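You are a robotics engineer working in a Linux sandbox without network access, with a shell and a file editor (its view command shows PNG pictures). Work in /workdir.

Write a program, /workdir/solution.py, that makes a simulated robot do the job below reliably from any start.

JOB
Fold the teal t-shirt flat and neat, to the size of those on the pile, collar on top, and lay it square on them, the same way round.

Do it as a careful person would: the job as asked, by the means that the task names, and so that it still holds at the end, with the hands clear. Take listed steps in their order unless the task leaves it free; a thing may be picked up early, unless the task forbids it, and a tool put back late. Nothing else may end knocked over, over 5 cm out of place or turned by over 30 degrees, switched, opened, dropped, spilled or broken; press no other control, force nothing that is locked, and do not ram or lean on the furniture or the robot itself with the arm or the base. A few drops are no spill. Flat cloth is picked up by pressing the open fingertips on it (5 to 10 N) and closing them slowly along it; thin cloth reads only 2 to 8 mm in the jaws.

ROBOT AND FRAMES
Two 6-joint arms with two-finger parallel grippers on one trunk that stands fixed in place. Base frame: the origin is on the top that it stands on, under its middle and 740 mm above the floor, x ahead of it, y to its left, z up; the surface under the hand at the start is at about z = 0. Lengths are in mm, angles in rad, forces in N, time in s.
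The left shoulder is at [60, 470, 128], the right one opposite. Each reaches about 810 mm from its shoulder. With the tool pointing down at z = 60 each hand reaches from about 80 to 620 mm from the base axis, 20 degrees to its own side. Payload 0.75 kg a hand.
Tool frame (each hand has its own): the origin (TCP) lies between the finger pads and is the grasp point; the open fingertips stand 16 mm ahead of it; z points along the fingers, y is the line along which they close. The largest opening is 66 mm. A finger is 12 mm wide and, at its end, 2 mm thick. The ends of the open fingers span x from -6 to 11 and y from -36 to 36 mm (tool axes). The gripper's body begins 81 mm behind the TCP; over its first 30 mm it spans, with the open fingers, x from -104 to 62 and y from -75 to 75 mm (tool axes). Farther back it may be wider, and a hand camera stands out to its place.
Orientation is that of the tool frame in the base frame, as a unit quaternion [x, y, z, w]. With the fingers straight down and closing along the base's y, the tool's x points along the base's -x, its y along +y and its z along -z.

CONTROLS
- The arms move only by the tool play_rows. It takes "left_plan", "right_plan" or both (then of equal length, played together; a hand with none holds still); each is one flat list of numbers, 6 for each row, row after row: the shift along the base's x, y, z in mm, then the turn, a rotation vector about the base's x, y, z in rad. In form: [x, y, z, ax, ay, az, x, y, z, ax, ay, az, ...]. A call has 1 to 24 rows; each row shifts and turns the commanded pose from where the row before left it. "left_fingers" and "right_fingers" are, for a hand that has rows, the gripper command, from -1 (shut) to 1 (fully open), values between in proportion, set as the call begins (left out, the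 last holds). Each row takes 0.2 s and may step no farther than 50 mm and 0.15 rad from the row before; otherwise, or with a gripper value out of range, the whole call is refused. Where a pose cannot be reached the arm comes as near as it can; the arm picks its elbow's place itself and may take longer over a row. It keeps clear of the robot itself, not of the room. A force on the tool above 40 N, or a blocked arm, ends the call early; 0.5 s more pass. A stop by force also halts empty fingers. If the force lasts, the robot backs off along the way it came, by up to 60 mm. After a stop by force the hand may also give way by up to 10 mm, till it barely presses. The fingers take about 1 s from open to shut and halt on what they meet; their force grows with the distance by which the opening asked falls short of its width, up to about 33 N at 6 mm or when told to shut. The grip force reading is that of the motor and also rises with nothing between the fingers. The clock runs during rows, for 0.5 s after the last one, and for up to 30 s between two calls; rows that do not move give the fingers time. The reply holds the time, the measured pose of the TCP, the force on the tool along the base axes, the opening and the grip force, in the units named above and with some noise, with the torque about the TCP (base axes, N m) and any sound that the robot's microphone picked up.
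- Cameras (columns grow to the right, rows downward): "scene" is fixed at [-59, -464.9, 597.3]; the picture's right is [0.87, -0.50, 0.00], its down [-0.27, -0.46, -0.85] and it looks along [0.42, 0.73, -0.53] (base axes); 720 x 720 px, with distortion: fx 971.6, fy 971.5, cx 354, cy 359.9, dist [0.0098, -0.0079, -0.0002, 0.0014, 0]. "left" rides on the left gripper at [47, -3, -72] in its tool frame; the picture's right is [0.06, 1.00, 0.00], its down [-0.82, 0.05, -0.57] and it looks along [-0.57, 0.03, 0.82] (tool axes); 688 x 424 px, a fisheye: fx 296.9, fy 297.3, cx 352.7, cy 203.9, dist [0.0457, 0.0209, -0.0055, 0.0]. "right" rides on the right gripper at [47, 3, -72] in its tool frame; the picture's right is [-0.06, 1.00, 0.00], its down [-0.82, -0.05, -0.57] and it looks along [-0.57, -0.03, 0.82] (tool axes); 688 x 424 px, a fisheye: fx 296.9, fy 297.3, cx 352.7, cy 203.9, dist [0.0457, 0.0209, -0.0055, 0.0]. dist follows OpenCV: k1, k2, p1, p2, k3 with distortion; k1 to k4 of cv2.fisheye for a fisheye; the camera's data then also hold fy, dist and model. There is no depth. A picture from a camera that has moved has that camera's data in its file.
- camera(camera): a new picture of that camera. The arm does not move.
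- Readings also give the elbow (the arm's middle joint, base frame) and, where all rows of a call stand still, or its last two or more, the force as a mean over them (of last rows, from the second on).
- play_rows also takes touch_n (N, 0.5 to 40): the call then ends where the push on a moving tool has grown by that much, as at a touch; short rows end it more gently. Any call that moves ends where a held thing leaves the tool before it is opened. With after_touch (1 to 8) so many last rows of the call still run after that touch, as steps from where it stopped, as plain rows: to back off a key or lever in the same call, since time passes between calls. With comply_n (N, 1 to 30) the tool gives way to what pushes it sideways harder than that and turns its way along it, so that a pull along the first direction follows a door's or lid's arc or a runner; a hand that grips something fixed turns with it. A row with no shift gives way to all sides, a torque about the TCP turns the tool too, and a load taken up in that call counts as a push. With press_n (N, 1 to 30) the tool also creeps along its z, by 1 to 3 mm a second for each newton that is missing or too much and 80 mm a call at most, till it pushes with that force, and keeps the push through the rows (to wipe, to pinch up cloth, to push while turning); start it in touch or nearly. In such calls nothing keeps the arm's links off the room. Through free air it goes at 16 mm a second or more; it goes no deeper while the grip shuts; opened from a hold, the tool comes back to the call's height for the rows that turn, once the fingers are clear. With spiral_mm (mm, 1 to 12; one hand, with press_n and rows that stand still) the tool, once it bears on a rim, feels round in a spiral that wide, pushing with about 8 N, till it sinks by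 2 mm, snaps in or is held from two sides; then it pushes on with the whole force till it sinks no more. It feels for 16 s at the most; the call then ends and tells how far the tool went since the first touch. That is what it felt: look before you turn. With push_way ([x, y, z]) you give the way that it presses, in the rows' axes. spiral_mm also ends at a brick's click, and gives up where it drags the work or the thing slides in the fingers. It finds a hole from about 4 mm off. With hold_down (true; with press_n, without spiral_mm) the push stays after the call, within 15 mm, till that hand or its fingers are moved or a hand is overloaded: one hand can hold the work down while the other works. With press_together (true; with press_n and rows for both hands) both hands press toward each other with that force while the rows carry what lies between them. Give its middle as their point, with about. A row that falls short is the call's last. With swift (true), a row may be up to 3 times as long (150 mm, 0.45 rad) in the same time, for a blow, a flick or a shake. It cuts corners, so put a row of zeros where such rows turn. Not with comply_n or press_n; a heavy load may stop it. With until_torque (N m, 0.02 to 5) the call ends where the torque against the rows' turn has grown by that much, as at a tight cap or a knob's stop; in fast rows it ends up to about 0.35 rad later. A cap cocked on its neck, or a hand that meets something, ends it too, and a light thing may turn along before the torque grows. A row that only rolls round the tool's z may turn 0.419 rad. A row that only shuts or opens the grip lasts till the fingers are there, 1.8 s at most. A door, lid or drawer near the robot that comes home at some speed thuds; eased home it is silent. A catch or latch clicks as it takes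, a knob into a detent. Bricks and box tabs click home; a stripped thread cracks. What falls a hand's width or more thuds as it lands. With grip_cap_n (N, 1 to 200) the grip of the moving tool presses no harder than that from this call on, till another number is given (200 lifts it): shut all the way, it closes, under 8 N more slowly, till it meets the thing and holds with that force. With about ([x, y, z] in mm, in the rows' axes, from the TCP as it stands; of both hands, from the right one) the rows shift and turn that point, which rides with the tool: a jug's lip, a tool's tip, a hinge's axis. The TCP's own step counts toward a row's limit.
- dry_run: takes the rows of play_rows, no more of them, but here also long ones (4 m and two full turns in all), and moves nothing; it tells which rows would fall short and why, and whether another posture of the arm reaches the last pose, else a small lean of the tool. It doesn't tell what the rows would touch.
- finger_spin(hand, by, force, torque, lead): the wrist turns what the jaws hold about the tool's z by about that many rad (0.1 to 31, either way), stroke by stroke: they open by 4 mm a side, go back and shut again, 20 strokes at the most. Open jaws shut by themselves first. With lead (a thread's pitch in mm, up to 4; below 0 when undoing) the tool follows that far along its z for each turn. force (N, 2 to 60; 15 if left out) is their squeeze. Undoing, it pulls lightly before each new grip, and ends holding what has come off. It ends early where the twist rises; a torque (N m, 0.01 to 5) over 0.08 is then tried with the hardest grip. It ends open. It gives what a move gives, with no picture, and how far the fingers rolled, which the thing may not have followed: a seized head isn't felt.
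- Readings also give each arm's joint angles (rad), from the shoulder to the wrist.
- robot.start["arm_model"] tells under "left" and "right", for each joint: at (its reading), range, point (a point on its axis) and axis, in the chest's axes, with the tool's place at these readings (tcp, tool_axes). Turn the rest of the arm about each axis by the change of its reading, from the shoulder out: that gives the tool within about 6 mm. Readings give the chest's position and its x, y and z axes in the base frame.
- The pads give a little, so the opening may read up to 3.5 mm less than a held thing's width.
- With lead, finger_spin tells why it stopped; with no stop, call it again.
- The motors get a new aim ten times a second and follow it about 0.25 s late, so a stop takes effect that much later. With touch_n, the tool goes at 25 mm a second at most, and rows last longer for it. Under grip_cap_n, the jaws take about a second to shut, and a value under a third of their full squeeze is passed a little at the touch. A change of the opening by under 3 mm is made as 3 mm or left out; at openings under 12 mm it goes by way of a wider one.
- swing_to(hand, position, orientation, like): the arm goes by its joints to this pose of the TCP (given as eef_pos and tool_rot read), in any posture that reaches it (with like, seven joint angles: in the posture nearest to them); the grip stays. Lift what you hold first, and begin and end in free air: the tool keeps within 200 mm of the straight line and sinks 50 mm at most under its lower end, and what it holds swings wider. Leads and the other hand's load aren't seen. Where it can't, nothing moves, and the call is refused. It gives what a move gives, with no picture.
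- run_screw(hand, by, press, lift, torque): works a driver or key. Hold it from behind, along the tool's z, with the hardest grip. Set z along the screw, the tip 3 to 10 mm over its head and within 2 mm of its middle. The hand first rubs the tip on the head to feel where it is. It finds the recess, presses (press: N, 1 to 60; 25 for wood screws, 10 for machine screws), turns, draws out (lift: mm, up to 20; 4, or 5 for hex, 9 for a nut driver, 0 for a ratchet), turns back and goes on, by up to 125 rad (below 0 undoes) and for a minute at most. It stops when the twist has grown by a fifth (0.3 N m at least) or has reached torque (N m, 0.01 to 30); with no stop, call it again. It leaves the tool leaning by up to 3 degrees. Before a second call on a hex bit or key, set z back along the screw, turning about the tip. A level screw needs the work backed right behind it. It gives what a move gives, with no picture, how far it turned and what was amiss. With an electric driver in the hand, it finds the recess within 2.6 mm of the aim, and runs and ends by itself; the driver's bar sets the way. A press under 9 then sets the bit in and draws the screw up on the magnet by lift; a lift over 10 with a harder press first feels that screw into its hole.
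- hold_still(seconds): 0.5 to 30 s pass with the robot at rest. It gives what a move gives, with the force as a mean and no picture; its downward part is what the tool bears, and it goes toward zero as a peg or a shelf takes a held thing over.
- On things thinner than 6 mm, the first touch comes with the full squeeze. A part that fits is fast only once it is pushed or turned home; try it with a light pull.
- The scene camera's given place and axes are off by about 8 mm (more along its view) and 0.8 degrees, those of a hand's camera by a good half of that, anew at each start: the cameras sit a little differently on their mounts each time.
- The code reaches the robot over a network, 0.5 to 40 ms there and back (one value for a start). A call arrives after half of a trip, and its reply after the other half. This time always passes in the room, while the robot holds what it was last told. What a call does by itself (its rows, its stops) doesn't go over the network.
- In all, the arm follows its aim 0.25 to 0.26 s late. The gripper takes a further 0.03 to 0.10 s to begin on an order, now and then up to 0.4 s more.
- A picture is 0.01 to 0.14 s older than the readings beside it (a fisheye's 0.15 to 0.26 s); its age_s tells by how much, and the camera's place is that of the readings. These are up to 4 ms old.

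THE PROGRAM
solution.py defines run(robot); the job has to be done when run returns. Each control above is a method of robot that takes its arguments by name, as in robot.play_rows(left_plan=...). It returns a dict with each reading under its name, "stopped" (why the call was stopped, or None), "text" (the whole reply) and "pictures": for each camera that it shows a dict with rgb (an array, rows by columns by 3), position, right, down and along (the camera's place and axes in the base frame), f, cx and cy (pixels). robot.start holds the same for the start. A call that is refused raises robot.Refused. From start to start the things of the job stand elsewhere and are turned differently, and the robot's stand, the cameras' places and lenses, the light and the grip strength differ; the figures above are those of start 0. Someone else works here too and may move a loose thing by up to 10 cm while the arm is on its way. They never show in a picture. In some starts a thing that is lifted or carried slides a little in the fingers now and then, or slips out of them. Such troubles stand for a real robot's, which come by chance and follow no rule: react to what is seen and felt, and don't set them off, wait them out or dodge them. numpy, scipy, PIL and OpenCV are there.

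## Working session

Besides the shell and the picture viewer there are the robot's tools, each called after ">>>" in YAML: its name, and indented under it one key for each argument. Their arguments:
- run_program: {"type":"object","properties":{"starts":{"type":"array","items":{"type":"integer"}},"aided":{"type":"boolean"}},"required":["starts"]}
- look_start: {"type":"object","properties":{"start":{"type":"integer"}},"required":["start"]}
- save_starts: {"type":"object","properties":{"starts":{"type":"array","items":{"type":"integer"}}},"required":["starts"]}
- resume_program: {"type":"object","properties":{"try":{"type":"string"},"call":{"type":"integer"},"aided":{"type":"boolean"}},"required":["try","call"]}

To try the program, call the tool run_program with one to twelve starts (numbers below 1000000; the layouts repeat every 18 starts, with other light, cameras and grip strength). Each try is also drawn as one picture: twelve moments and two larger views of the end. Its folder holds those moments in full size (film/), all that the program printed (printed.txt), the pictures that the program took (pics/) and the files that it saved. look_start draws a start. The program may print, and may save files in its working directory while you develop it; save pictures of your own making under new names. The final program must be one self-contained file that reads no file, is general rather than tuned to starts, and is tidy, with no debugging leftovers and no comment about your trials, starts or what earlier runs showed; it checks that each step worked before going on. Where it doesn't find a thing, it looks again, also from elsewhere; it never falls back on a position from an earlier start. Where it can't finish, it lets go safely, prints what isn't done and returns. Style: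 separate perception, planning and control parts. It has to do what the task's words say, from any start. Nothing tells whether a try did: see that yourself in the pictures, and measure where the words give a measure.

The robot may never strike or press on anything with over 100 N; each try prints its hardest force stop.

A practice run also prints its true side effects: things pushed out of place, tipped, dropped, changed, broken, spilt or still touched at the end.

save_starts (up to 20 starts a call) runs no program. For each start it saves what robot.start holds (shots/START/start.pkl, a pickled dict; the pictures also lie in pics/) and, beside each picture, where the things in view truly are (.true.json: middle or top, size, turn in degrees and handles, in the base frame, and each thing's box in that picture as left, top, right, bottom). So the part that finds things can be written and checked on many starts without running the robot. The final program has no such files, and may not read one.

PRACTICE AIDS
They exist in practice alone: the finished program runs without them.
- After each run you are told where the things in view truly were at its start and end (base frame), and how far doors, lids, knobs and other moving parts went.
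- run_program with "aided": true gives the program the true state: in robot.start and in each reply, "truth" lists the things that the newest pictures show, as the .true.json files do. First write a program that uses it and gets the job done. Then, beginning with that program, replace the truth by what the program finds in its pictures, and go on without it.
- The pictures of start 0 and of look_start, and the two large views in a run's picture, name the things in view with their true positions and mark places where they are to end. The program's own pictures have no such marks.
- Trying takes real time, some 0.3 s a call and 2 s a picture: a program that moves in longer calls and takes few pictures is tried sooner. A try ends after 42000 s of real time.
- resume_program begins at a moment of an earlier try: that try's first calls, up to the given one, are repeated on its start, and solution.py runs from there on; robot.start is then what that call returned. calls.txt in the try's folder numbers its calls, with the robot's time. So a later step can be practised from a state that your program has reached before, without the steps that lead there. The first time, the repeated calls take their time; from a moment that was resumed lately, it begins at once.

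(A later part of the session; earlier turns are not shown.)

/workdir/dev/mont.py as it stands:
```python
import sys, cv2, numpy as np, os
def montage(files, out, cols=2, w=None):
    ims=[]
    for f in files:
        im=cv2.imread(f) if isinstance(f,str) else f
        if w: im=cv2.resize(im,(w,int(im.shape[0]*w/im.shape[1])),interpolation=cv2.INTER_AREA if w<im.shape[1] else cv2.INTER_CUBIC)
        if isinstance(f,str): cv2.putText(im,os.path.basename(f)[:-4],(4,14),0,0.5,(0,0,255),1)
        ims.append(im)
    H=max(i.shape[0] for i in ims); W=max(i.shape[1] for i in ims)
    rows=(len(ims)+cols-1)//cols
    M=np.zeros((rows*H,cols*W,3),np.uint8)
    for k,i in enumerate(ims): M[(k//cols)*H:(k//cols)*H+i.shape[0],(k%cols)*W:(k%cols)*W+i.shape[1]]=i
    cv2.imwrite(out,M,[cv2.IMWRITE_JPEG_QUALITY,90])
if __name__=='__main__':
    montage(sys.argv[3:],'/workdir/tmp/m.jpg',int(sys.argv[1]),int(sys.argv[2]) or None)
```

```bash
cd /workdir/dev; cat src/40_control.py src/45_skills.py src/48_job.py debug.py e13.py
```

```text
# ---------------------------------------------------------------- control

MAX_ROWS = 24
MAX_SHIFT, MAX_TURN = 49.0, 0.148  # mm and rad in one row
FULL_OPENING = 66.0


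def split_rows(rows):
    """Divides the rows (hand -> array) that are too long for the robot."""
    sizes = [np.linalg.norm(r.reshape(-1, 2, 3), axis=2) / [MAX_SHIFT, MAX_TURN] for r in rows.values()]
    parts = 1 + np.max(sizes, (0, 2)).astype(int)
    return {h: np.repeat(r / parts[:, None], parts, 0) for h, r in rows.items()}


class Arms:
    """Moves the hands in corrected coordinates: what the cameras showed to be wrong in the readings is taken out."""

    def __init__(self, robot):
        self.robot = robot
        self.reading = robot.start
        self.offsets = {h: np.zeros(6) for h in HANDS}

    def read_tool(self, hand):
        return np.array(self.reading[hand + '_eef_pos'], float), Rot.from_quat(self.reading[hand + '_tool_rot'])

    def pose(self, hand):
        tcp, tool = turn_joints(hand, *self.read_tool(hand), self.offsets[hand])
        return Pose.of(hand, tcp + TIP * tool.apply(UP), tool)

    def poses(self, hands=HANDS):
        return {h: self.pose(h) for h in hands}

    def miss(self, poses):
        return max(distance(self.pose(h).tip, p.tip) for h, p in poses.items())

    def gap(self, hand):
        return self.reading[hand + '_finger_gap']

    def rows(self, hand, poses):
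        tool = Rot.concatenate([p.rot for p in poses])
        tcp, tool = turn_joints(hand, np.array([p.tip for p in poses]) - TIP * tool.apply(UP), tool, -self.offsets[hand])
        tcp -= trailing(hand, tcp, tool.apply(UP), np.array(self.reading[hand + '_force']))
        return np.c_[np.diff(tcp, axis=0), (tool[1:] * tool[:-1].inv()).as_rotvec()]

    def play(self, rows, opening=None, **how):
        """Plays rows (hand -> array) in as many calls as they need."""
        count = len(next(iter(rows.values())))
        if opening is not None:
            opening = opening if isinstance(opening, dict) else dict.fromkeys(rows, opening)
            how.update({h + '_fingers': 2 * opening[h] / FULL_OPENING - 1 for h in rows})
        for first in range(0, count, MAX_ROWS):
            plans = {h + '_plan': r[first:first + MAX_ROWS].ravel().tolist() for h, r in rows.items()}
            try:
                self.reading = self.robot.play_rows(**plans, **how)
            except self.robot.Refused as refusal:
                raise Trouble(f'a move was refused: {refusal}') from refusal
            if self.reading['stopped']:
                raise Trouble('a move was stopped: ' + self.reading['stopped'])

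    def follow(self, path, step=40.0, opening=None, rest=0):
        """Goes from the present poses through path (a list of hand -> Pose), at most step mm a row."""
        hands = list(path[0])
        track = {h: [self.pose(h)] for h in hands}
        for goal in path:
            count = 1
            for h in hands:
                a, b = track[h][-1], goal[h]
                turn = math.radians(math.hypot(b.yaw - a.yaw, distance(a.tilt, b.tilt)))
                count = max(count, math.ceil(distance(a.tip, b.tip) / step), math.ceil(1.15 * turn / MAX_TURN))
            for h in hands:
                a = track[h][-1]
                track[h] += [a.blend(goal[h], (i + 1) / count) for i in range(count)]
        for t in track.values():
            t[-1:] = [t[-2].blend(t[-1], 0.7)] + t[-1:] * (1 + rest)  # the last row is split so as to stop softly
        self.play(split_rows({h: self.rows(h, t) for h, t in track.items()}), opening)

    def stand(self, hands, rows, opening=None, **how):
        self.play({h: np.zeros((rows, 6)) for h in hands}, opening, **how)

    def picture(self, hand):
        return self.robot.camera(camera=hand)['pictures'][hand]


# ---------------------------------------------------------------- skills

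CAMERA_FROM_TIP = np.array([47.0, 0.0, -88.0])
PARKED = {'left': ((300, 330, 260), 0, (0, 0)), 'right': ((300, -300, 250), 0, (0, 0))}  # fingertips, yaw, tilt
FIRST_LOOKS = [
    {'left': ((160, 170, 340), 0, (-8, 0)), 'right': ((120, -230, 340), 0, (-24, 8))},
    {'left': ((330, 140, 330), 0, (-16, 0)), 'right': ((340, -240, 290), 0, (-16, 0))},
    {'left': ((200, 40, 230), -20, (0, 0)), 'right': ((190, -330, 220), 20, (-8, 8))},
    {'left': ((210, 290, 280), -35, (0, 0)), 'right': ((220, -70, 270), 0, (-16, 0))}]
SURVEY_LOOKS = [dict(PARKED, left=look) for look in (
    ((140, 160, 360), 0, (-8, -8)), ((290, 270, 360), 0, (-8, -8)), ((380, 90, 340), 0, (-8, -16)))]
ELSEWHERE = np.array([[0, 0, 0], [35, -25, 15], [-15, 35, 25]], float)  # shifts of the looks, one after each trouble
PRESS = {1: 6, 2: 7, 4: 9}  # N with which the fingertips take up so many layers
LEAST_GAP = {1: 0.9, 2: 2.6, 4: 5.2}  # the opening that tells of so many layers in the jaws


class Worker:
    """Looks and handles cloth."""

    def __init__(self, robot):
        self.arms = Arms(robot)
        self.room = Room()
        self.mounts = {}
        self.troubles = 0

    def note(self, what, *data):
        pass

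    def raw_view(self, hand):
        return View.of(hand, self.arms.picture(hand), *self.arms.read_tool(hand))

    def view(self, hand):
        return self.mounts[hand].corrected(self.raw_view(hand))

    def travel(self, goal):
        self.arms.follow(plan_travel(self.room, self.arms.poses(goal), goal), 45, FULL_OPENING, rest=2)

    def take_post(self, look):
        shift = ELSEWHERE[self.troubles % len(ELSEWHERE)]
        wish = {h: Pose(tip + shift, yaw, np.array(tilt, float)) for h, (tip, yaw, tilt) in look.items()}
        self.travel(plan_path(self.room, [wish])[0][0])

    def learn_room(self):
        """Looks from several places, learns the errors of cameras and arms, and finds the pile and the wall."""
        views = []
        for look in FIRST_LOOKS:
            self.take_post(look)
            views += [self.raw_view(h) for h in HANDS]
        self.note('first', views)
        self.mounts, places = adjust_mounts(views, {h: find_mount([v for v in views if v.hand == h]) for h in HANDS})
        self.arms.offsets = {h: mount.offsets for h, mount in self.mounts.items()}
        views = [self.mounts[v.hand].corrected(v) for v in views]
        self.room.wall = find_wall(draw_map(views, self.mounts, TABLE_CHART, self.room.table)) or self.room.wall
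        self.room.pile = self.measure_pile(find_pile(views, self.mounts, places))

    def look_at_pile(self, pile, height):
        frame, views = pile.frame, []
        tilt = -20 * frame.ahead
        for ahead in (-45, 15, 75):
            tip = np.r_[frame.point(ahead), height + 220] - rotation(frame.angle, tilt).apply(CAMERA_FROM_TIP)
            self.take_post(dict(PARKED, right=(tip, frame.angle, tilt)))
            views.append(self.view('right'))
        self.note('pile', views)
        return draw_map(views, self.mounts, Chart.around(frame, 460, 460, 1.0), height)

    def measure_pile(self, pile):
        return find_folded(self.look_at_pile(pile, pile.top), pile.top)

    def survey(self):
        """The loose shirt, seen from above by the left camera."""
        views = []
        for look in SURVEY_LOOKS:
            self.take_post(look)
            views.append(self.view('left'))
        self.note('survey', views)
        return Shirt.on(draw_map(views, self.mounts, TABLE_CHART, self.room.table + 5, self.room))

    def aim(self, hand, grasp, shirt):
        """The grasp as a close look shows it."""
        view = self.view(hand)
        close = draw_map([view], self.mounts, Chart.around(Frame(grasp.point, 0.0), 180, 180, 1.0), self.room.table + 4, self.room)
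        shift, differs = find_shift(shirt.map, close)
        point, near = grasp.point + shift, Shirt(close, close.cloth)
        self.note('aim', view, close, grasp, shift, differs)
        if differs > 0.15:
            raise Trouble('the shirt is not where it was seen')
        if grasp.kind == 'corner':
            point = near.extreme(grasp.outward, point, 22)
        elif grasp.kind == 'edge':
            point = near.edge(point, grasp.outward, 22)
        return replace(grasp, point=point)

    def pinch(self, grasps, poses, layers):
        """Presses the open fingertips on the cloth and shuts them; again and harder where they took too little."""
        arms, hands = self.arms, list(grasps)
        poses = {h: replace(poses[h], tip=np.r_[g.centre, self.room.table + g.height]) for h, g in grasps.items()}
        openings = {h: g.opening for h, g in grasps.items()}
        for press in np.linspace(PRESS[layers], 10, 3):
            arms.follow([{h: poses[h].moved(28 * UP) for h in hands}], 25, openings, rest=1)
            arms.follow([{h: poses[h].moved(10 * UP) for h in hands}], 15)
            arms.stand(hands, 5, press_n=press, push_way=[0, 0, -1])
            self.note('pressed', poses)
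            arms.stand(hands, 6, 0, press_n=press, push_way=[0, 0, -1])
            self.note('shut', poses)
            hands = [h for h in hands if arms.gap(h) < LEAST_GAP[layers]]
            if not hands or press == 10:
                break
            arms.stand(hands, 1, openings)
        return arms.poses(grasps)

    def check_hold(self, hands):
        for hand in hands:
            if self.arms.gap(hand) < LEAST_GAP[1]:
                raise Trouble(f'the {hand} hand holds no cloth')

    def carry(self, legs):
        """Follows the legs (path, mm a row); if that goes wrong, brings the cloth back the way it came."""
        hands = list(legs[0][0][0])
        way = []
        try:
            for path, step in legs:
                done, way = len(way), way + path
                self.arms.follow(path, step)
                self.note('at', path[-1])
                self.check_hold(hands)
            if self.arms.miss(way[-1]) > 7:
                self.arms.follow(way[-1:], step)
                self.note('at', path[-1])
        except Trouble:
            reached = min(range(done, len(way)), key=lambda i: self.arms.miss(way[i]))
            self.arms.follow(way[max(reached - 1, 0)::-1], 28)
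            raise

    def let_go(self, hands, away):
        """Opens a little and draws the fingers off the cloth in the direction away (hand -> vector)."""
        self.arms.stand(hands, 1, 24)
        off = {h: p.moved(np.r_[away.get(h, (0, 0)), 12]) for h, p in self.arms.poses(hands).items()}
        clear = plan_path(self.room, [{h: p.drawn_back(30).moved(30 * UP) for h, p in off.items()}])[0]
        self.arms.follow([off] + clear, 20)

    def handle(self, plan, shirt=None):
        """Carries out the plan; with the shirt as it was seen, the pinches are aimed anew from close by."""
        handling, grasps = plan.handling, plan.handling.grasps
        self.note('plan', handling, plan.cost)
        if len(grasps) == 1:
            self.take_post(PARKED)
        self.travel({h: p.drawn_back(HOVER) for h, p in plan.pinch.items()})
        if shirt:
            grasps = {h: self.aim(h, g, shirt) for h, g in grasps.items()}
        try:
            pinched = self.pinch(grasps, plan.pinch, handling.layers)
            if shirt:
                self.room.table = min(p.tip[2] for p in pinched.values()) - 1
            legs = [([spaced_like(poses, plan.pinch, pinched) for poses in path], step)
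                    for path, (_, step) in zip(plan.paths, handling.legs)]
            self.carry([([{h: p.moved(25 * UP) for h, p in pinched.items()}], 13)] + legs)
        finally:
            self.let_go(list(grasps), handling.away)

# ---------------------------------------------------------------- the job

MOST_STEPS, MOST_TROUBLES, MOST_STACKINGS = 20, 7, 3
STRIP_TOLERANCE, STACK_TOLERANCE = 21.0, 25.0


class Job:
    """Looks how the shirt lies and does what that calls for, till it lies neatly on the pile."""

    def __init__(self, worker):
        self.worker, self.room = worker, worker.room
        self.done = []  # the names of the handlings that were carried out
        self.missing = 'the pile was not found'

    def work_on_shirt(self):
        self.missing = 'the shirt is not folded and on the pile'
        tolerance = 0.0
        if self.done[-1:] == ['fold']:
            self.room.pile = self.worker.measure_pile(self.room.pile)
            tolerance = STRIP_TOLERANCE + 4 * (self.done.count('fold') - self.done.count('stack') - 1)
        shirt = self.worker.survey()
        self.carry_out(plan_next(self.room, shirt, tolerance), shirt)

    def check_stack(self):
        """True if the shirt stays on the pile; if it is not neat and there are tries left, it is taken off again."""
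        pile = self.room.pile
        self.missing = 'the shirt is on the pile, but was not seen to be neat'
        top_map = self.worker.look_at_pile(pile, pile.top + FOLDED_HEIGHT)
        chest = find_chest(top_map, pile)
        if chest and stacking_error(top_map, chest, pile) < STACK_TOLERANCE:
            self.missing = None
            return True
        plan = choose_plan(self.room, plan_unstacking(self.room, chest or pile.frame))
        if not plan or self.done.count('stack') == MOST_STACKINGS:
            return True
        self.carry_out(plan)
        return False

    def carry_out(self, plan, shirt=None):
        self.worker.handle(plan, shirt)
        self.done.append(plan.handling.name)

    def run(self):
        for _ in range(MOST_STEPS):
            try:
                if not self.room.pile:
                    self.worker.learn_room()
                elif self.done[-1:] != ['stack']:
                    self.work_on_shirt()
                elif self.check_stack():
                    break
            except Trouble as trouble:
                print('Trouble:', trouble)
                self.worker.troubles += 1
                if self.worker.troubles == MOST_TROUBLES:
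                    break
        try:
            self.worker.take_post(PARKED)
        except Trouble as trouble:
            print('The hands are not parked:', trouble)
        print(f'Not done: {self.missing}.' if self.missing else 'Done.')


def run(robot):
    Job(Worker(robot)).run()

# ---------------------------------------------------------------- development only
import pickle, time, zlib
T0 = time.time()
LAYOUT = {(312,22):0,(338,93):1,(220,99):2,(220,106):3,(330,46):4,(225,177):5,(305,108):6,(219,73):7,(205,139):8,(335,42):9,(285,159):10,(327,42):11,(327,69):12,(286,-5):13,(317,104):14,(342,35):15,(266,68):16,(322,146):17}
def plain(o):
    if isinstance(o, Rot): return ('Rot', o.as_quat())
    if hasattr(o, '__dataclass_fields__'): return (type(o).__name__, {k: plain(getattr(o, k)) for k in o.__dataclass_fields__})
    if isinstance(o, dict): return {k: plain(v) for k, v in o.items()}
    if isinstance(o, (list, tuple)): return [plain(v) for v in o]
    return o
def log(*a):
    with open('log.txt', 'a') as f: print(*a, file=f)
np.set_printoptions(suppress=True, precision=1, linewidth=200)
STAGES = dict(stretch='A', flatten='B', fold='J', stack='K', unstack='U', drag='D')
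class LoggedJob(Job):
    def work_on_shirt(self):
        self.worker.stage = dict(stretch='B', flatten='J', fold='K', unstack='J').get((self.done or [''])[-1], 'A')
        super().work_on_shirt()
    def check_stack(self):
        self.worker.stage = 'Z'; self.worker.scene()
        return super().check_stack()
def logged(name):
    f = globals()[name]
    def g(*a):
        r = f(*a); log('   ', name, np.round(r)); return r
    globals()[name] = g
logged('stacking_error'); logged('strip_error')
class Logged(Worker):
    count = 0
    stage = ''
    truth = None
    def __init__(self, robot):
        super().__init__(robot)
        self.truth = robot.start.get('truth')
        def picture(hand):
            r = robot.camera(camera=hand)
            self.truth = r.get('truth')
            return r['pictures'][hand]
        self.arms.picture = picture
        play = self.arms.play
        rows = robot.play_rows
        class Proxy:
            start = robot.start
            def __getattr__(_, name): return getattr(robot, name)
            def play_rows(_, **k):
                r = rows(**k)
                with open('moves.pkl', 'ab') as f: pickle.dump((self.stage, k, {a: b for a, b in r.items() if a not in ('pictures', 'truth')}), f)
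                return r
        with open('moves.pkl', 'ab') as f: pickle.dump(('start', {}, {a: b for a, b in robot.start.items() if a not in ('pictures', 'truth')}), f)
        self.arms.robot = Proxy()
        def played(*a, **k):
            try: play(*a, **k)
            finally:
                for key, v in self.arms.reading.items():
                    if 'reach' in key or 'sound' in key or 'heard' in key: log('   !!', self.stage, self.arms.reading['t'], key[:30], str(v)[:110])
        self.arms.play = played
    def own(self):
        for t in self.truth or []:
            if 'own_corners' in t: return t
    def note(self, what, *data):
        a = self.arms
        s = f"{self.stage} {what} t={a.reading['t']} w={time.time()-T0:.0f}"
        if what in ('pressed', 'shut', 'lifted', 'at'):
            for h, p in data[0].items():
                q = a.pose(h)
                s += f" | {h[0]} {np.round(p.tip).astype(int)} e={q.tip - p.tip} yaw={q.yaw:.0f} tilt={np.round(q.tilt).astype(int)} g={a.gap(h)} F={np.round(a.reading[h+'_force']).astype(int)}"
            log(s)
            if what == 'shut': self.legs = 0
            if what == 'at':
                self.legs += 1
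                if self.stage + str(self.legs) in getattr(self, 'scenes', ''): self.scene()
            return
        if what == 'plan': self.stage = STAGES[data[0].name]
        if what == 'plan': return log(s, data[0].name, 'cost', round(data[1]), 'end', [np.round(w.tip) for w in data[0].legs[-1][0][-1].values()])
        if what == 'aim': s += f" {data[0].hand} shift={data[3]} differs={data[4]:.3f}"
        t = self.own()
        if what in ('survey', 'scene') and t: s += f" open={t['lies_open']} top={t['top_z']} own={np.round(t['own_corners']).astype(int).tolist()} neck={t['neck']}"
        log(s)
        self.count += 1
        data = [d for d in data if not isinstance(d, Map) or what == 'aim']
        with open(f'{self.count:03d}_{self.stage}_{what}.pkl', 'wb') as f:
            f.write(zlib.compress(pickle.dumps(plain(dict(data=data, room=self.room, mounts=self.mounts, truth=self.truth))), 1))
    def scene(self):
        p = self.arms.picture('scene')
        cv2.imwrite(f'{self.count:03d}_{self.stage}_scene{self.arms.reading["t"]}.jpg', p['rgb'][..., ::-1])
        t = self.own()
        if t: log(self.stage, 'scene', f"top={t['top_z']} own={np.round(t['own_corners']).astype(int).tolist()} neck={t['neck']}")

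ORDER = [2, 3, 9, 12, 15, 16, 0, 1, 5, 6, 7, 11]
OLD = [(35, 90), (85, 175), (100, 260)]
PEEL = [(60, 24, -10), (100, 34, -15), (170, 76), (180, 138), (165, 200), (120, 260)]
def run(robot):
    W = Logged(robot); W.scenes = 'K2 K3 U2'
    c = W.own()['centre'][:2]
    n = LAYOUT[min(LAYOUT, key=lambda q: distance(q, c))]
    k = ORDER.index(n) if n in ORDER else 0
    variants = [dict(lift=PEEL, apart=72), dict(lift=(OLD, PEEL)[k % 2], apart=(72, 88)[k % 2])]
    class J(LoggedJob):
        def work_on_shirt(self):
            global STACK_TOLERANCE, MOST_STACKINGS
            i = self.done.count('stack'); STACK.update(variants[i]); STACK_TOLERANCE = (0, 25)[i]; MOST_STACKINGS = 2
            if self.done[-1:] == ['fold']: log('variant', n, STACK['apart'], STACK['lift'][0])
            super().work_on_shirt()
    global MOST_STEPS
    MOST_STEPS = 10
    job = J(W); job.run(); print(''.join(STAGES[d] for d in job.done))
```

```bash
cd /workdir/dev; cat core.py t27.py t25.py t31.py script.py; ls ../runs/013_start307334; cat ../runs/013_start307334/log.txt
```

```text
import glob, pickle, time, sys, os
for _f in sorted(glob.glob('/workdir/dev/src/[0-4]*.py')): exec(compile(open(_f).read(), _f, 'exec'))
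sys.path.insert(0,'/workdir/dev')
from mont import montage
np.set_printoptions(suppress=True,precision=1,linewidth=170)
def show(m, pts=(), mask=None, text=''):
    T=m.rgb[...,::-1].copy()
    if mask is not False: cv2.drawContours(T,cv2.findContours((m.cloth if mask is None else mask).astype(np.uint8),cv2.RETR_LIST,cv2.CHAIN_APPROX_NONE)[0],-1,(0,255,255),1)
    for p,c in pts:
        i=-m.chart.frame.local(p)/m.chart.cell; cv2.circle(T,(int(round(i[1])),int(round(i[0]))),3,c,1)
    cv2.putText(T,text,(3,T.shape[0]-6),0,.5,(0,0,255),1)
    return T
import zlib
def unplain(o):
    if isinstance(o, tuple) and len(o) == 2 and isinstance(o[0], str):
        if o[0] == 'Rot': return Rot.from_quat(o[1])
        cls = globals()[o[0]]
        return cls(**{k: unplain(v) for k, v in o[1].items() if k in cls.__dataclass_fields__})
    if isinstance(o, dict): return {k: unplain(v) for k, v in o.items()}
    if isinstance(o, list): return [unplain(v) for v in o]
    return o
def rec(f): return unplain(pickle.loads(zlib.decompress(open(f, 'rb').read())))
def own(d):
    for t in d['truth'] or []:
        if 'own_corners' in t: return t
def survey_map(d, chart=None, hide=True):
    return draw_map(d['data'][0], d['mounts'], chart or TABLE_CHART, d['room'].table + 5, d['room'] if hide else None)
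import json
def layout(n):
    th={}
    for c in ['scene','left','right']:
        for t in json.load(open(f'/workdir/shots/{n}/pics/000_{c}.true.json'))['things']: th[(t['name'],tuple(t['centre']))]=t
    p=max([t for t in th.values() if 'folded' in t['name']],key=lambda t:t['top_z']); c=np.array(p['corners'])[:,:2]; cs=c[np.argsort(c[:,0])]; d=cs[2]+cs[3]-cs[0]-cs[1]
    f=Frame(c.mean(0),heading(d)); f=Frame(f.point(7),f.angle)
    return Room(p['top_z']-60,Frame(np.array([580.,0]),0.),Pile(f,213,176,p['top_z']-3))
def plain(o):
    if isinstance(o, Rot): return ('Rot', o.as_quat())
    if hasattr(o, '__dataclass_fields__'): return (type(o).__name__, {k: plain(getattr(o, k)) for k in o.__dataclass_fields__})
    if isinstance(o, dict): return {k: plain(v) for k, v in o.items()}
    if isinstance(o, (list, tuple)): return [plain(v) for v in o]
    return o
exec(open('/workdir/dev/core.py').read())
def sweep(views,chart,heights):
    cost=[]
    G=[cv2.cvtColor(v.rgb,cv2.COLOR_RGB2GRAY).astype(np.float32) for v in views]
    G=[cv2.GaussianBlur(g,(0,0),.8)-cv2.GaussianBlur(g,(0,0),4) for g in G]; G=[g/np.sqrt(cv2.GaussianBlur(g*g,(0,0),5)+1) for g in G]
    for z in heights:
        P=chart.points(z); S=[v.sample(g,P) for v,g in zip(views,G)]; W=[v.sample(v.clear*255,P)>250 for v in views]
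        num=sum(S[i]*S[j]*(W[i]&W[j]) for i,j in itertools.combinations(range(len(S)),2)); den=sum((W[i]&W[j])*1. for i,j in itertools.combinations(range(len(S)),2))
        cost.append(cv2.GaussianBlur(num.astype(np.float32),(0,0),7/chart.cell)/(cv2.GaussianBlur(den,(0,0),7/chart.cell)+.05))
    return heights[np.argmax(cost,0)].astype(np.float32)
def surface(d,p,z):
    ch=Chart.around(p.frame,290,290,1.0); H=sweep(d['data'][0],ch,np.arange(z-35,z+35,1.5)); H=ndimage.median_filter(H,11)
    P=np.dstack([ch.points(),H]); ch2=replace(ch); ch2.points=lambda h:P
    return H,draw_map(d['data'][0],d['mounts'],ch2,0)
def finals(run,S=()):
    """first Z look after each stacking"""
    for s in S or sorted([f.split('start')[1] for f in glob.glob(f'/workdir/runs/{run}_start*')],key=int):
        fs=sorted(glob.glob(f'/workdir/runs/{run}_start{s}/[0-9]*.pkl'))
        for a,b in zip(fs,fs[1:]):
            if b.endswith('Z_pile.pkl') and not a.endswith('Z_pile.pkl'): yield s,b
if __name__=='__main__':
  ims=[]
  for s,f in finals(sys.argv[1],sys.argv[2:]):
    d=rec(f); p=d['room'].pile; H,m=surface(d,p,p.top+25); c=145; core=H[c-85:c+80,c-70:c+70]-p.top
    top=draw_map(d['data'][0],d['mounts'],Chart.around(p.frame,290,290,1.0),p.top+22); im=show(top,[],False,f'{s} L{int(s)%18}'); cv2.rectangle(im,(int(c-p.width/2),int(c-p.length/2)),(int(c+p.width/2),int(c+p.length/2)),(0,0,255),1); ims.append(im)
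    im=cv2.applyColorMap(np.clip((H-p.top)*5,0,255).astype(np.uint8),cv2.COLORMAP_JET); im[~m.cloth]=255; ims.append(im)
    ch=find_chest(top,p); t=own(d); txt=f"{s} L{int(s)%18} h{np.percentile(core,[5,50,95]).round().astype(int)} sd {core.std():.1f}"
    if ch: txt+=f" print {p.frame.local(ch.origin).round().astype(int)} {ch.angle-p.frame.angle:.0f} err {stacking_error(top,ch,p):.0f}"
    if t:
        q=max([t for t in d['truth'] if 'folded' in t['name']],key=lambda t:t['top_z']); L=lambda x:p.frame.local(x).round().astype(int).tolist()
        txt+=f" thick {t['top_z']-q['top_z']:.0f} neck {L(t['neck'])} hem {L(t['own_corners'][:2])} sl {L(t['own_corners'][2:])}"
    print(txt)
  montage(ims,'/workdir/tmp/m.jpg',6,265)
exec(open('/workdir/dev/core.py').read())
run=sys.argv[1]; ims=[]
for s in sys.argv[2:] or sorted([f.split('start')[1] for f in glob.glob(f'/workdir/runs/{run}_start*')],key=int):
    im=cv2.imread(sorted(glob.glob(f'/workdir/runs/{run}_start{s}/film/*.png'))[-1]); m=blob(ndimage.binary_opening(tealness(im[...,::-1])>.22,iterations=3)); r,c=np.argwhere(m).mean(0).astype(int)
    im=cv2.copyMakeBorder(im,200,200,200,200,0)[r+80:r+320,c+70:c+330]; im=cv2.resize(im,None,fx=1.8,fy=1.8,interpolation=cv2.INTER_CUBIC); cv2.putText(im,s,(4,20),0,.7,(0,0,255),2); ims.append(im)
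montage(ims,'/workdir/tmp/m.jpg',4 if len(ims)>6 else 3,400)
exec(open('/workdir/dev/core.py').read())
rows=[]
for f in glob.glob('/workdir/runs/0*_start*/moves.pkl'):
    with open(f,'rb') as g:
        while True:
            try: st,k,r=pickle.load(g)
            except EOFError: break
            for h in HANDS:
                if h+'_plan' not in k: continue
                bad=any('reach' in key and key.startswith(h) and 'body' in str(v) for key,v in r.items())
                tool=Rot.from_quat(r[h+'_tool_rot']); tcp=np.array(r[h+'_eef_pos']); p=Pose.of(h,tcp+16*tool.apply(UP),tool)
                balls,_=postures(h,p.tip,np.array([p.yaw]),p.tilt[None]); b=balls[0]; wrist=b[8]
                gp=np.hypot(b[:,0],b[:,1])-BALL_RADII; gs=np.linalg.norm((b-SHOULDER[h])[:9,:2],axis=1)-BALL_RADII[:9]
                rows.append((bad,f.split('/')[3],st,h,np.linalg.norm(wrist-SHOULDER[h]),gs.min(),gs.argmin(),gp.min(),gp.argmin(),b[gp.argmin()].round(),p.tip.round(),round(p.yaw),p.tilt.round(),np.round(r[h+'_joint angles'],1)))
fmt=lambda r:f"{r[1]} {r[2]} {r[3][0]} ws={r[4]:.0f} gs={r[5]:.0f}#{r[6]} gp={r[7]:.0f}#{r[8]}{r[9]} {r[10]} {r[11]} {r[12]} {r[13]}"
print('BAD'); [print(fmt(r)) for r in rows if r[0]]
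ok=[r for r in rows if not r[0]]
print('near shoulder'); [print(fmt(r)) for r in sorted(ok,key=lambda r:r[4])[:6]]
print('near pole'); [print(fmt(r)) for r in sorted(ok,key=lambda r:r[7])[:10]]
SCRIPT=SCRIPT+[lambda s,t:('strip',mid(t)-180*dirn(t),ang(t),4)]+SCRIPT[2:]
001__first.pkl
002__pile.pkl
003_A_survey.pkl
004_A_aim.pkl
005_A_aim.pkl
006_B_survey.pkl
007_B_aim.pkl
008_B_aim.pkl
009_J_survey.pkl
010_J_aim.pkl
011_J_aim.pkl
012_K_pile.pkl
013_K_survey.pkl
014_K_aim.pkl
015_K_aim.pkl
015_K_scene226.6.jpg
015_K_scene230.2.jpg
015_Z_scene240.9.jpg
016_Z_pile.pkl
016_Z_scene293.1.jpg
017_Z_pile.pkl
017_Z_scene339.2.jpg
018_Z_pile.pkl
018_Z_scene385.7.jpg
019_Z_pile.pkl
019_Z_scene432.7.jpg
020_Z_pile.pkl
calls.txt
film
film.png
log.txt
moves.pkl
pics
printed.txt
solution.py
 first t=13.7 w=23
 pile t=26.2 w=52
A survey t=36.2 w=68 open=0.25 top=64.0 own=[[187, 108, -5], [182, 83, -5], [250, 14, -5], [113, 152, -5]] neck=[223.0, 147.0, -5.0]
A plan t=36.2 w=77 stretch cost 152 end [array([480., 355.,  35.]), array([480., -95.,  35.])]
A aim t=48.7 w=87 left shift=[-2.  2.] differs=0.012
A aim t=48.7 w=88 right shift=[-5.  6.] differs=0.066
A pressed t=52.9 w=120 | l [119 139   0] e=[ 0.2 -1.1 -2.8] yaw=-170 tilt=[0 0] g=42.9 F=[ 1 -1  3] | r [250   5   0] e=[ 0.8 -0.  -4. ] yaw=190 tilt=[0 0] g=42.9 F=[1 1 7]
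A shut t=59.4 w=228 | l [119 139   0] e=[ 1.  -1.2 -6.7] yaw=-170 tilt=[0 0] g=4.3 F=[0 1 9] | r [250   5   0] e=[-0.9  2.6 -4.2] yaw=190 tilt=[0 1] g=5.2 F=[2 5 9]
A at t=60.5 w=249 | l [120 138  18] e=[-0.4 -0.6 -0.3] yaw=-170 tilt=[0 2] g=4.3 F=[-1 -1 -4] | r [249   7  21] e=[ 0.8 -0.2  3.9] yaw=190 tilt=[-1 -2] g=4.9 F=[-1 -2 -3]
A at t=64.9 w=314 | l [210 350 369] e=[-2.6 -3.4  5.1] yaw=-171 tilt=[  0 -26] g=4.3 F=[ 1 -4  3] | r [210 -90 371] e=[-0.5  4.5 -1.3] yaw=191 tilt=[8 9] g=4.9 F=[ 3 12  7]
A at t=69.2 w=375 | l [480 350  34] e=[-3.7 -4.6  1.6] yaw=-170 tilt=[-1  0] g=4.1 F=[-6  0  1] | r [480 -90  36] e=[-2.8  2.6 -2.2] yaw=190 tilt=[0 0] g=4.9 F=[-10  -7  -2]
B survey t=88.2 w=425 open=0.69 top=22.0 own=[[250, 269, 1], [247, 4, -5], [499, -97, -3], [521, 362, 7]] neck=[425.0, 130.0, -5.0]
B plan t=88.2 w=430 flatten cost 699 end [array([174., 289.,   2.]), array([104.,  26.,   2.])]
B aim t=99.6 w=438 left shift=[4. 8.] differs=0.008
B aim t=99.6 w=439 right shift=[-6.  5.] differs=0.008
B pressed t=103.8 w=465 | l [257 277  -8] e=[ 1.3 -0.7  2.9] yaw=42 tilt=[0 0] g=32.5 F=[-1  1 13] | r [228   5  -8] e=[0.5 1.6 3.2] yaw=132 tilt=[0 1] g=32.8 F=[1 1 8]
B shut t=105.9 w=489 | l [257 277  -8] e=[ 2.6 -1.9  3.3] yaw=42 tilt=[ 1 -1] g=2.3 F=[ 2 -1  8] | r [228   5  -8] e=[2.2 2.6 3.3] yaw=132 tilt=[1 1] g=2.0 F=[1 4 8]
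B at t=107.0 w=503 | l [260 275  21] e=[-2.6  2.3 -2.3] yaw=43 tilt=[-1  1] g=2.3 F=[ 0 -1 -4] | r [230   7  21] e=[-2.4 -1.8  0.2] yaw=132 tilt=[ 0 -2] g=2.0 F=[ 1  0 -3]
B at t=112.4 w=547 | l [585 178 432] e=[-0.2 -3.2 -5. ] yaw=29 tilt=[ 55 -25] g=2.0 F=[-7  3 -6] | r [515 -83 432] e=[-0.2  2.5 -3.6] yaw=121 tilt=[40 49] g=2.0 F=[-8 -4 -6]
B at t=118.8 w=599 | l [188 284  27] e=[ 2.6  0.7 -0.3] yaw=30 tilt=[22  8] g=2.0 F=[ 1 -1  2] | r [119  23  27] e=[ 3.1 -1.2  5.8] yaw=121 tilt=[  7 -15] g=2.0 F=[ -1 -11  -1]
B at t=120.1 w=615 | l [174 288   2] e=[ 0.3  0.6 -0.3] yaw=30 tilt=[29  8] g=2.0 F=[ 1 -1  4] | r [104  27   2] e=[-1.4  0.5 -3. ] yaw=120 tilt=[-11 -16] g=2.0 F=[-1 -8  1]
J survey t=136.5 w=654 open=0.94 top=20.0 own=[[161, 291, -2], [100, 15, 2], [386, -90, -5], [469, 229, -5]] neck=[537.0, 68.0, -5.0]
    strip_error 137.0
J plan t=136.5 w=659 fold cost 665 end [array([517.,  46.,  11.]), array([114.,  10.,  11.])]
J aim t=150.3 w=669 left shift=[0. 5.] differs=0.012
J aim t=150.3 w=670 right shift=[0. 0.] differs=0.007
J pressed t=154.4 w=697 | l [494  -7  -5] e=[ 1.6 -2.9  0.6] yaw=-192 tilt=[24 -6] g=42.0 F=[ 1 -2  7] | r [112  69  -5] e=[1.7 1.3 1. ] yaw=-12 tilt=[0 0] g=49.9 F=[ 0 -2 10]
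J shut t=161.0 w=796 | l [494  -7  -5] e=[ 4.  -3.2  0.6] yaw=-192 tilt=[25 -6] g=4.6 F=[ 2 -4  8] | r [112  69  -5] e=[1.8 1.5 1.1] yaw=-12 tilt=[0 0] g=3.5 F=[ 0 -4  9]
J at t=162.3 w=811 | l [498 -11  20] e=[-0.8  0.7  8.9] yaw=-192 tilt=[23 -5] g=4.1 F=[-7 10 -2] | r [114  71  21] e=[0.3 2.1 5.3] yaw=-12 tilt=[ 0 -1] g=3.5 F=[-1 -7 -2]
J at t=166.2 w=846 | l [520  32 356] e=[-2.8  1.1 -3.1] yaw=-175 tilt=[ 40 -40] g=3.8 F=[ 1 -2  3] | r [114  -4 357] e=[ 3.1 -1.3 -0.3] yaw=4 tilt=[ 0 24] g=3.5 F=[ 3 10  6]
J at t=167.5 w=856 | l [519  40 320] e=[-1.4 -6.3 -3.6] yaw=-175 tilt=[ 32 -32] g=3.8 F=[-10   7  -7] | r [113   4 321] e=[ 2.   0.  -4.2] yaw=5 tilt=[ 0 16] g=3.5 F=[  0 -10  -8]
J at t=170.2 w=878 | l [505 196 174] e=[ 3.2 -0.7 -4.3] yaw=-175 tilt=[1 0] g=3.8 F=[-2  0  1] | r [100 161 175] e=[ 5.1 -0.7 -0.8] yaw=5 tilt=[ 0 31] g=3.5 F=[ 1 -9 -2]
J at t=173.0 w=903 | l [517  68  34] e=[-2.   2.1 -3.1] yaw=-175 tilt=[13 -2] g=3.8 F=[-9  8  0] | r [111  32  35] e=[-3.6  3.7 -3.2] yaw=6 tilt=[-3 30] g=3.5 F=[ 2  8 -2]
J at t=174.3 w=916 | l [518  46  10] e=[ 1.4 -0.4 -0.8] yaw=-175 tilt=[22 -3] g=3.8 F=[ 1 -2  1] | r [113  10  11] e=[-1.3  0.   0.7] yaw=5 tilt=[-3 30] g=3.5 F=[ 3  8 -2]
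variant 2 72 (60, 24, -10)
K pile t=189.7 w=950
K survey t=199.8 w=961 open=0.5 top=26.0 own=[[118, 97, -5], [122, 54, -1], [434, 164, 3], [437, 43, -4]] neck=[534.0, 116.0, -5.0]
    strip_error 12.0
K plan t=199.8 w=967 stack cost 550 end [array([  28., -201.,   67.]), array([  55., -272.,   67.])]
K aim t=210.2 w=974 left shift=[15.  0.] differs=0.072
K aim t=210.2 w=975 right shift=[ 0. -1.] differs=0.021
K pressed t=214.4 w=1024 | l [332 131  -6] e=[ 4.9 -3.4  9.7] yaw=-83 tilt=[  7 -45] g=65.5 F=[-1  2 11] | r [326  55  -6] e=[0.4 2.5 2.1] yaw=-83 tilt=[0 7] g=66.1 F=[ 3  4 12]
K shut t=220.9 w=1168 | l [332 131  -6] e=[ 4.5 -4.6 10. ] yaw=-83 tilt=[  7 -46] g=7.5 F=[ 0  0 11] | r [326  55  -6] e=[-1.5  4.   2. ] yaw=-83 tilt=[0 7] g=7.0 F=[-3 -5 11]
K at t=222.1 w=1189 | l [336 127  29] e=[-1.4  1.8 -2.2] yaw=-83 tilt=[  5 -44] g=7.2 F=[ 0 -1 -4] | r [325  59  21] e=[ 2.   3.  12.2] yaw=-83 tilt=[-1  5] g=6.7 F=[ -7 -13  -2]
K at t=226.6 w=1264 | l [436 144 258] e=[ 1.4 -1.1  0.1] yaw=-83 tilt=[  4 -44] g=7.2 F=[ 1 -1 -5] | r [445  71 250] e=[-1.3  0.3 -9.8] yaw=-82 tilt=[46 19] g=6.7 F=[ 0  4 -4]
K scene top=285.0 own=[[418, 177, 63], [423, 101, 59], [437, 167, 141], [444, 97, 130]] neck=[465.0, 129.0, 73.0]
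K at t=230.2 w=1322 | l [ 235 -122  290] e=[-0.6 -0.1 -1.6] yaw=-70 tilt=[ 18 -40] g=7.2 F=[-2  9 -5] | r [ 261 -191  282] e=[0.6 1.2 0.4] yaw=-70 tilt=[0 5] g=6.7 F=[3 5 3]
K scene top=316.0 own=[[211, -97, 93], [243, -189, 99], [232, -108, 169], [250, -173, 163]] neck=[267.0, -135.0, 105.0]
K at t=231.6 w=1345 | l [ 227 -125  263] e=[ 2.7 -2.2 -8. ] yaw=-69 tilt=[ 16 -40] g=7.2 F=[  2 -11   3] | r [ 253 -194  255] e=[-1.  -4.1  0.5] yaw=-69 tilt=[-2  4] g=6.7 F=[3 5 2]
K at t=233.1 w=1378 | l [ 185 -141  223] e=[-0.3  1.6 -0.1] yaw=-69 tilt=[ 16 -41] g=7.2 F=[  2 -10   1] | r [ 211 -210  215] e=[-0.3  0.3  2.5] yaw=-69 tilt=[-2  4] g=6.7 F=[3 5 4]
K at t=235.8 w=1463 | l [  58 -190   99] e=[ 2.  -0.8  2.1] yaw=-68 tilt=[ -7 -50] g=7.0 F=[ 0 -2  2] | r [  85 -259   91] e=[2.4 0.2 0.3] yaw=-69 tilt=[-24  -3] g=6.4 F=[0 1 3]
K at t=237.4 w=1507 | l [  29 -202   71] e=[ 2.7  0.6 -4.6] yaw=-69 tilt=[-16 -49] g=7.0 F=[0 7 2] | r [  55 -270   63] e=[-0.8  0.5 -1.8] yaw=-69 tilt=[-33  -4] g=6.4 F=[1 2 4]
Z scene top=94.0 own=[[161, -84, 54], [204, -217, 60], [129, -154, 63], [149, -205, 58]] neck=[203.0, -164.0, 55.0]
Z pile t=251.3 w=1591
    stacking_error 16.0
Z plan t=251.3 w=1595 unstack cost 489 end [array([524., 104.,   7.]), array([496., -24.,   7.])]
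U pressed t=264.6 w=1631 | l [ 158 -118   69] e=[-0.7  0.4 -5. ] yaw=-66 tilt=[ 15 -33] g=29.9 F=[ 0 -1  3] | r [ 212 -238   69] e=[ 0.7  0.1 -4.1] yaw=-66 tilt=[0 0] g=29.9 F=[0 0 4]
U shut t=271.1 w=1809 | l [ 158 -118   69] e=[  0.8  -1.8 -42.7] yaw=-66 tilt=[ 15 -34] g=0.0 F=[-1 -2  7] | r [ 212 -238   69] e=[  1.1   0.7 -43.1] yaw=-66 tilt=[0 0] g=0.3 F=[0 1 6]
U pressed t=277.4 w=1897 | l [ 158 -118   69] e=[-1.8 -1.5  7.2] yaw=-66 tilt=[ 15 -35] g=29.9 F=[ 0 -3  2] | r [ 212 -238   69] e=[ 0.4  1.6 -2.1] yaw=-66 tilt=[1 1] g=30.2 F=[1 1 4]
U shut t=279.5 w=1901 | l [ 158 -118   69] e=[-1.9 -1.5 -5.9] yaw=-66 tilt=[ 15 -35] g=0.0 F=[ 0 -2  2] | r [ 212 -238   69] e=[  0.2   1.7 -20.4] yaw=-66 tilt=[1 1] g=0.0 F=[1 0 4]
U pressed t=284.7 w=1925 | l [ 158 -118   69] e=[ 1.2 -0.3  5.3] yaw=-66 tilt=[ 15 -35] g=29.9 F=[ 0 -1  3] | r [ 212 -238   69] e=[ 0.3  2.1 -9.3] yaw=-66 tilt=[1 1] g=29.9 F=[0 2 4]
U shut t=286.8 w=1936 | l [ 158 -118   69] e=[  0.7  -1.1 -17.3] yaw=-65 tilt=[ 15 -35] g=0.0 F=[ 0 -1  3] | r [ 212 -238   69] e=[  0.6   2.4 -33.3] yaw=-66 tilt=[0 1] g=0.0 F=[0 1 3]
U at t=287.9 w=1949 | l [ 159 -119   76] e=[-0.5  0.8 -9.2] yaw=-66 tilt=[ 15 -33] g=0.0 F=[ 0  0 -4] | r [ 213 -236   60] e=[-1.7 -2.  -4. ] yaw=-66 tilt=[0 0] g=0.0 F=[ 1  0 -5]
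Z scene top=94.0 own=[[162, -85, 35], [201, -220, 38], [132, -154, 51], [150, -204, 52]] neck=[204.0, -165.0, 45.0]
Z pile t=303.5 w=1963
    stacking_error 10.0
Z plan t=303.5 w=1968 unstack cost 476 end [array([524., 104.,   7.]), array([496., -24.,   7.])]
U pressed t=316.8 w=1977 | l [ 166 -114   69] e=[ 0.6 -0.4 -6.1] yaw=-67 tilt=[ 14 -33] g=29.9 F=[ 0 -3  2] | r [ 217 -235   69] e=[ 0.4  1.7 -3.1] yaw=-67 tilt=[0 0] g=29.9 F=[1 0 2]
U shut t=318.9 w=1992 | l [ 166 -114   69] e=[  0.2  -0.7 -23.8] yaw=-67 tilt=[ 14 -34] g=0.0 F=[ 0 -1  3] | r [ 217 -235   69] e=[  0.4   1.3 -17. ] yaw=-67 tilt=[0 0] g=0.0 F=[0 1 2]
U pressed t=324.1 w=2027 | l [ 166 -114   69] e=[ 0.4 -1.   9.8] yaw=-67 tilt=[ 14 -35] g=29.9 F=[0 0 3] | r [ 217 -235   69] e=[ 1.3  1.3 -3.3] yaw=-67 tilt=[1 1] g=29.9 F=[1 1 3]
U shut t=326.2 w=2032 | l [ 166 -114   69] e=[ 0.3 -0.8 -7.5] yaw=-67 tilt=[ 14 -35] g=0.0 F=[ 1 -1  2] | r [ 217 -235   69] e=[  0.9   1.5 -20.8] yaw=-67 tilt=[1 1] g=0.0 F=[1 1 3]
U pressed t=331.4 w=2056 | l [ 166 -114   69] e=[ 1.3 -1.2  6.2] yaw=-67 tilt=[ 15 -35] g=29.9 F=[ 0 -2  1] | r [ 217 -235   69] e=[ 0.7  1.4 -6.9] yaw=-67 tilt=[1 1] g=29.9 F=[1 1 2]
U shut t=333.5 w=2066 | l [ 166 -114   69] e=[  2.2  -1.3 -17.4] yaw=-66 tilt=[ 15 -35] g=0.0 F=[1 0 3] | r [ 217 -235   69] e=[  0.2   1.  -30.9] yaw=-67 tilt=[1 1] g=0.0 F=[0 1 4]
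U at t=334.6 w=2076 | l [ 168 -115   76] e=[-1.   2.3 -8.1] yaw=-67 tilt=[ 14 -33] g=0.0 F=[ 0 -2 -4] | r [ 217 -234   63] e=[-1.7 -2.1 -2.7] yaw=-67 tilt=[0 0] g=0.0 F=[ 0  0 -4]
Z scene top=94.0 own=[[162, -85, 35], [201, -220, 39], [132, -154, 51], [150, -204, 52]] neck=[203.0, -164.0, 45.0]
Z pile t=349.2 w=2090
    stacking_error 13.0
Z plan t=349.2 w=2094 unstack cost 479 end [array([524., 104.,   7.]), array([496., -24.,   7.])]
U pressed t=362.5 w=2102 | l [ 167 -117   69] e=[ 2.1 -1.7 -4.2] yaw=-68 tilt=[ 14 -34] g=29.9 F=[ 0 -1  2] | r [ 217 -240   69] e=[ 0.1 -0.1 -3.9] yaw=-68 tilt=[0 1] g=29.9 F=[0 0 3]
U shut t=364.6 w=2112 | l [ 167 -117   69] e=[  1.8  -1.3 -21.6] yaw=-68 tilt=[ 14 -34] g=0.0 F=[ 0 -1  3] | r [ 217 -240   69] e=[ -0.    0.1 -16.7] yaw=-68 tilt=[0 0] g=0.0 F=[1 1 3]
U pressed t=370.0 w=2139 | l [ 167 -117   69] e=[ 0.  -2.6  7.5] yaw=-68 tilt=[ 13 -36] g=29.9 F=[ 0 -1  3] | r [ 217 -240   69] e=[-0.4 -0.3 -3.3] yaw=-68 tilt=[1 1] g=29.9 F=[0 0 2]
U shut t=372.1 w=2149 | l [ 167 -117   69] e=[  0.9  -2.2 -12.3] yaw=-67 tilt=[ 14 -35] g=0.0 F=[ 0 -1  2] | r [ 217 -240   69] e=[ -0.6   0.3 -22.2] yaw=-68 tilt=[1 1] g=0.0 F=[0 1 2]
U pressed t=377.5 w=2175 | l [ 167 -117   69] e=[-0.6 -2.1  4.5] yaw=-68 tilt=[ 14 -35] g=29.9 F=[-1 -1  2] | r [ 217 -240   69] e=[ 0.9  0.5 -9.5] yaw=-68 tilt=[0 1] g=29.9 F=[1 1 3]
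U shut t=380.0 w=2206 | l [ 167 -117   69] e=[ -1.3  -2.1 -21.3] yaw=-68 tilt=[ 14 -35] g=0.0 F=[ 0 -1  2] | r [ 217 -240   69] e=[  1.2   0.5 -41.2] yaw=-68 tilt=[1 1] g=0.0 F=[1 1 5]
U at t=381.1 w=2236 | l [ 166 -119   72] e=[ -0.5   2.2 -11.7] yaw=-69 tilt=[ 13 -33] g=0.0 F=[ 0 -1 -5] | r [ 218 -239   53] e=[-2.2 -1.5 -2.4] yaw=-68 tilt=[0 0] g=0.0 F=[-1  0 -5]
Z scene top=94.0 own=[[162, -85, 35], [201, -221, 38], [132, -154, 51], [150, -204, 52]] neck=[205.0, -165.0, 45.0]
Z pile t=396.8 w=2253
    stacking_error 11.0
Z plan t=396.8 w=2257 unstack cost 476 end [array([524., 104.,   7.]), array([496., -24.,   7.])]
U pressed t=410.3 w=2266 | l [ 168 -116   69] e=[-0.1 -0.4 -3.8] yaw=-68 tilt=[ 14 -34] g=29.6 F=[ 0 -2  2] | r [ 217 -238   69] e=[ 0.6 -0.6 -3.1] yaw=-68 tilt=[0 0] g=29.9 F=[1 1 4]
U shut t=412.4 w=2278 | l [ 168 -116   69] e=[  0.5  -0.6 -21.6] yaw=-68 tilt=[ 14 -34] g=0.0 F=[ 0 -1  2] | r [ 217 -238   69] e=[  0.2  -0.8 -17.5] yaw=-68 tilt=[0 0] g=0.0 F=[0 2 4]
U pressed t=417.7 w=2310 | l [ 168 -116   69] e=[-0.4 -1.   6.4] yaw=-68 tilt=[ 13 -35] g=29.9 F=[ 0 -3  2] | r [ 217 -238   69] e=[ 0.   0.8 -4.3] yaw=-68 tilt=[1 1] g=29.9 F=[0 0 4]
U shut t=419.9 w=2315 | l [ 168 -116   69] e=[ 0.3 -1.5 -7.4] yaw=-68 tilt=[ 14 -35] g=0.0 F=[ 1 -1  4] | r [ 217 -238   69] e=[ -0.6   1.7 -23.1] yaw=-67 tilt=[0 1] g=0.0 F=[0 1 4]
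U pressed t=425.2 w=2341 | l [ 168 -116   69] e=[ 1.2 -1.4  5.6] yaw=-67 tilt=[ 14 -35] g=29.9 F=[ 0 -1  3] | r [ 217 -238   69] e=[ 1.6  2.  -7.5] yaw=-68 tilt=[1 1] g=29.9 F=[0 2 4]
U shut t=427.4 w=2352 | l [ 168 -116   69] e=[  0.8  -1.4 -16.9] yaw=-67 tilt=[ 14 -35] g=0.0 F=[ 0 -1  3] | r [ 217 -238   69] e=[  1.5   1.3 -31.1] yaw=-68 tilt=[1 1] g=0.0 F=[-1  1  3]
U at t=428.5 w=2362 | l [ 169 -117   77] e=[-0.5  0.1 -8.5] yaw=-68 tilt=[ 14 -33] g=0.0 F=[ 0 -1 -5] | r [ 219 -237   63] e=[-0.5 -2.  -3.5] yaw=-68 tilt=[0 0] g=0.0 F=[ 0  0 -5]
Z scene top=94.0 own=[[162, -85, 35], [202, -221, 38], [132, -154, 51], [150, -204, 52]] neck=[205.0, -165.0, 45.0]
Z pile t=442.6 w=2376
    stacking_error 10.0
Z plan t=442.6 w=2380 unstack cost 476 end [array([524., 104.,   7.]), array([496., -24.,   7.])]
U pressed t=455.9 w=2388 | l [ 166 -115   69] e=[ 1.5 -0.7 -4.8] yaw=-67 tilt=[ 14 -33] g=29.9 F=[ 0 -2  3] | r [ 218 -236   69] e=[ 1.3 -0.8 -3.9] yaw=-67 tilt=[0 0] g=29.6 F=[0 0 3]
U shut t=458.0 w=2396 | l [ 166 -115   69] e=[  0.9  -1.7 -21.9] yaw=-67 tilt=[ 14 -34] g=0.0 F=[ 1 -2  3] | r [ 218 -236   69] e=[  1.7  -0.1 -16.9] yaw=-67 tilt=[0 0] g=0.0 F=[0 1 3]
U pressed t=463.2 w=2422 | l [ 166 -115   69] e=[ 0.2 -1.   6.7] yaw=-67 tilt=[ 14 -35] g=29.9 F=[ 0 -4  1] | r [ 218 -236   69] e=[ 0.3  2.  -5.1] yaw=-67 tilt=[0 1] g=29.9 F=[1 0 3]
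U shut t=465.3 w=2428 | l [ 166 -115   69] e=[ 0.3 -1.6 -6.8] yaw=-66 tilt=[ 14 -35] g=0.0 F=[ 0 -1  3] | r [ 218 -236   69] e=[  0.4   2.1 -23.8] yaw=-67 tilt=[1 1] g=0.0 F=[1 0 3]
U pressed t=470.6 w=2445 | l [ 166 -115   69] e=[ 0.6 -1.   4.1] yaw=-67 tilt=[ 15 -35] g=29.9 F=[ 0 -2  3] | r [ 218 -236   69] e=[ 1.   1.1 -9.3] yaw=-67 tilt=[1 1] g=29.9 F=[0 1 3]
U shut t=472.8 w=2451 | l [ 166 -115   69] e=[  0.7  -0.8 -18.7] yaw=-67 tilt=[ 15 -35] g=0.0 F=[ 1 -1  2] | r [ 218 -236   69] e=[  0.8   1.7 -32.6] yaw=-67 tilt=[1 2] g=0.0 F=[0 1 3]
U at t=473.9 w=2459 | l [ 167 -115   75] e=[ -0.8   1.4 -11. ] yaw=-67 tilt=[ 14 -33] g=0.0 F=[ 0 -1 -4] | r [ 218 -234   61] e=[-1.2 -1.7 -3.5] yaw=-67 tilt=[0 0] g=0.0 F=[ 0  0 -5]
```

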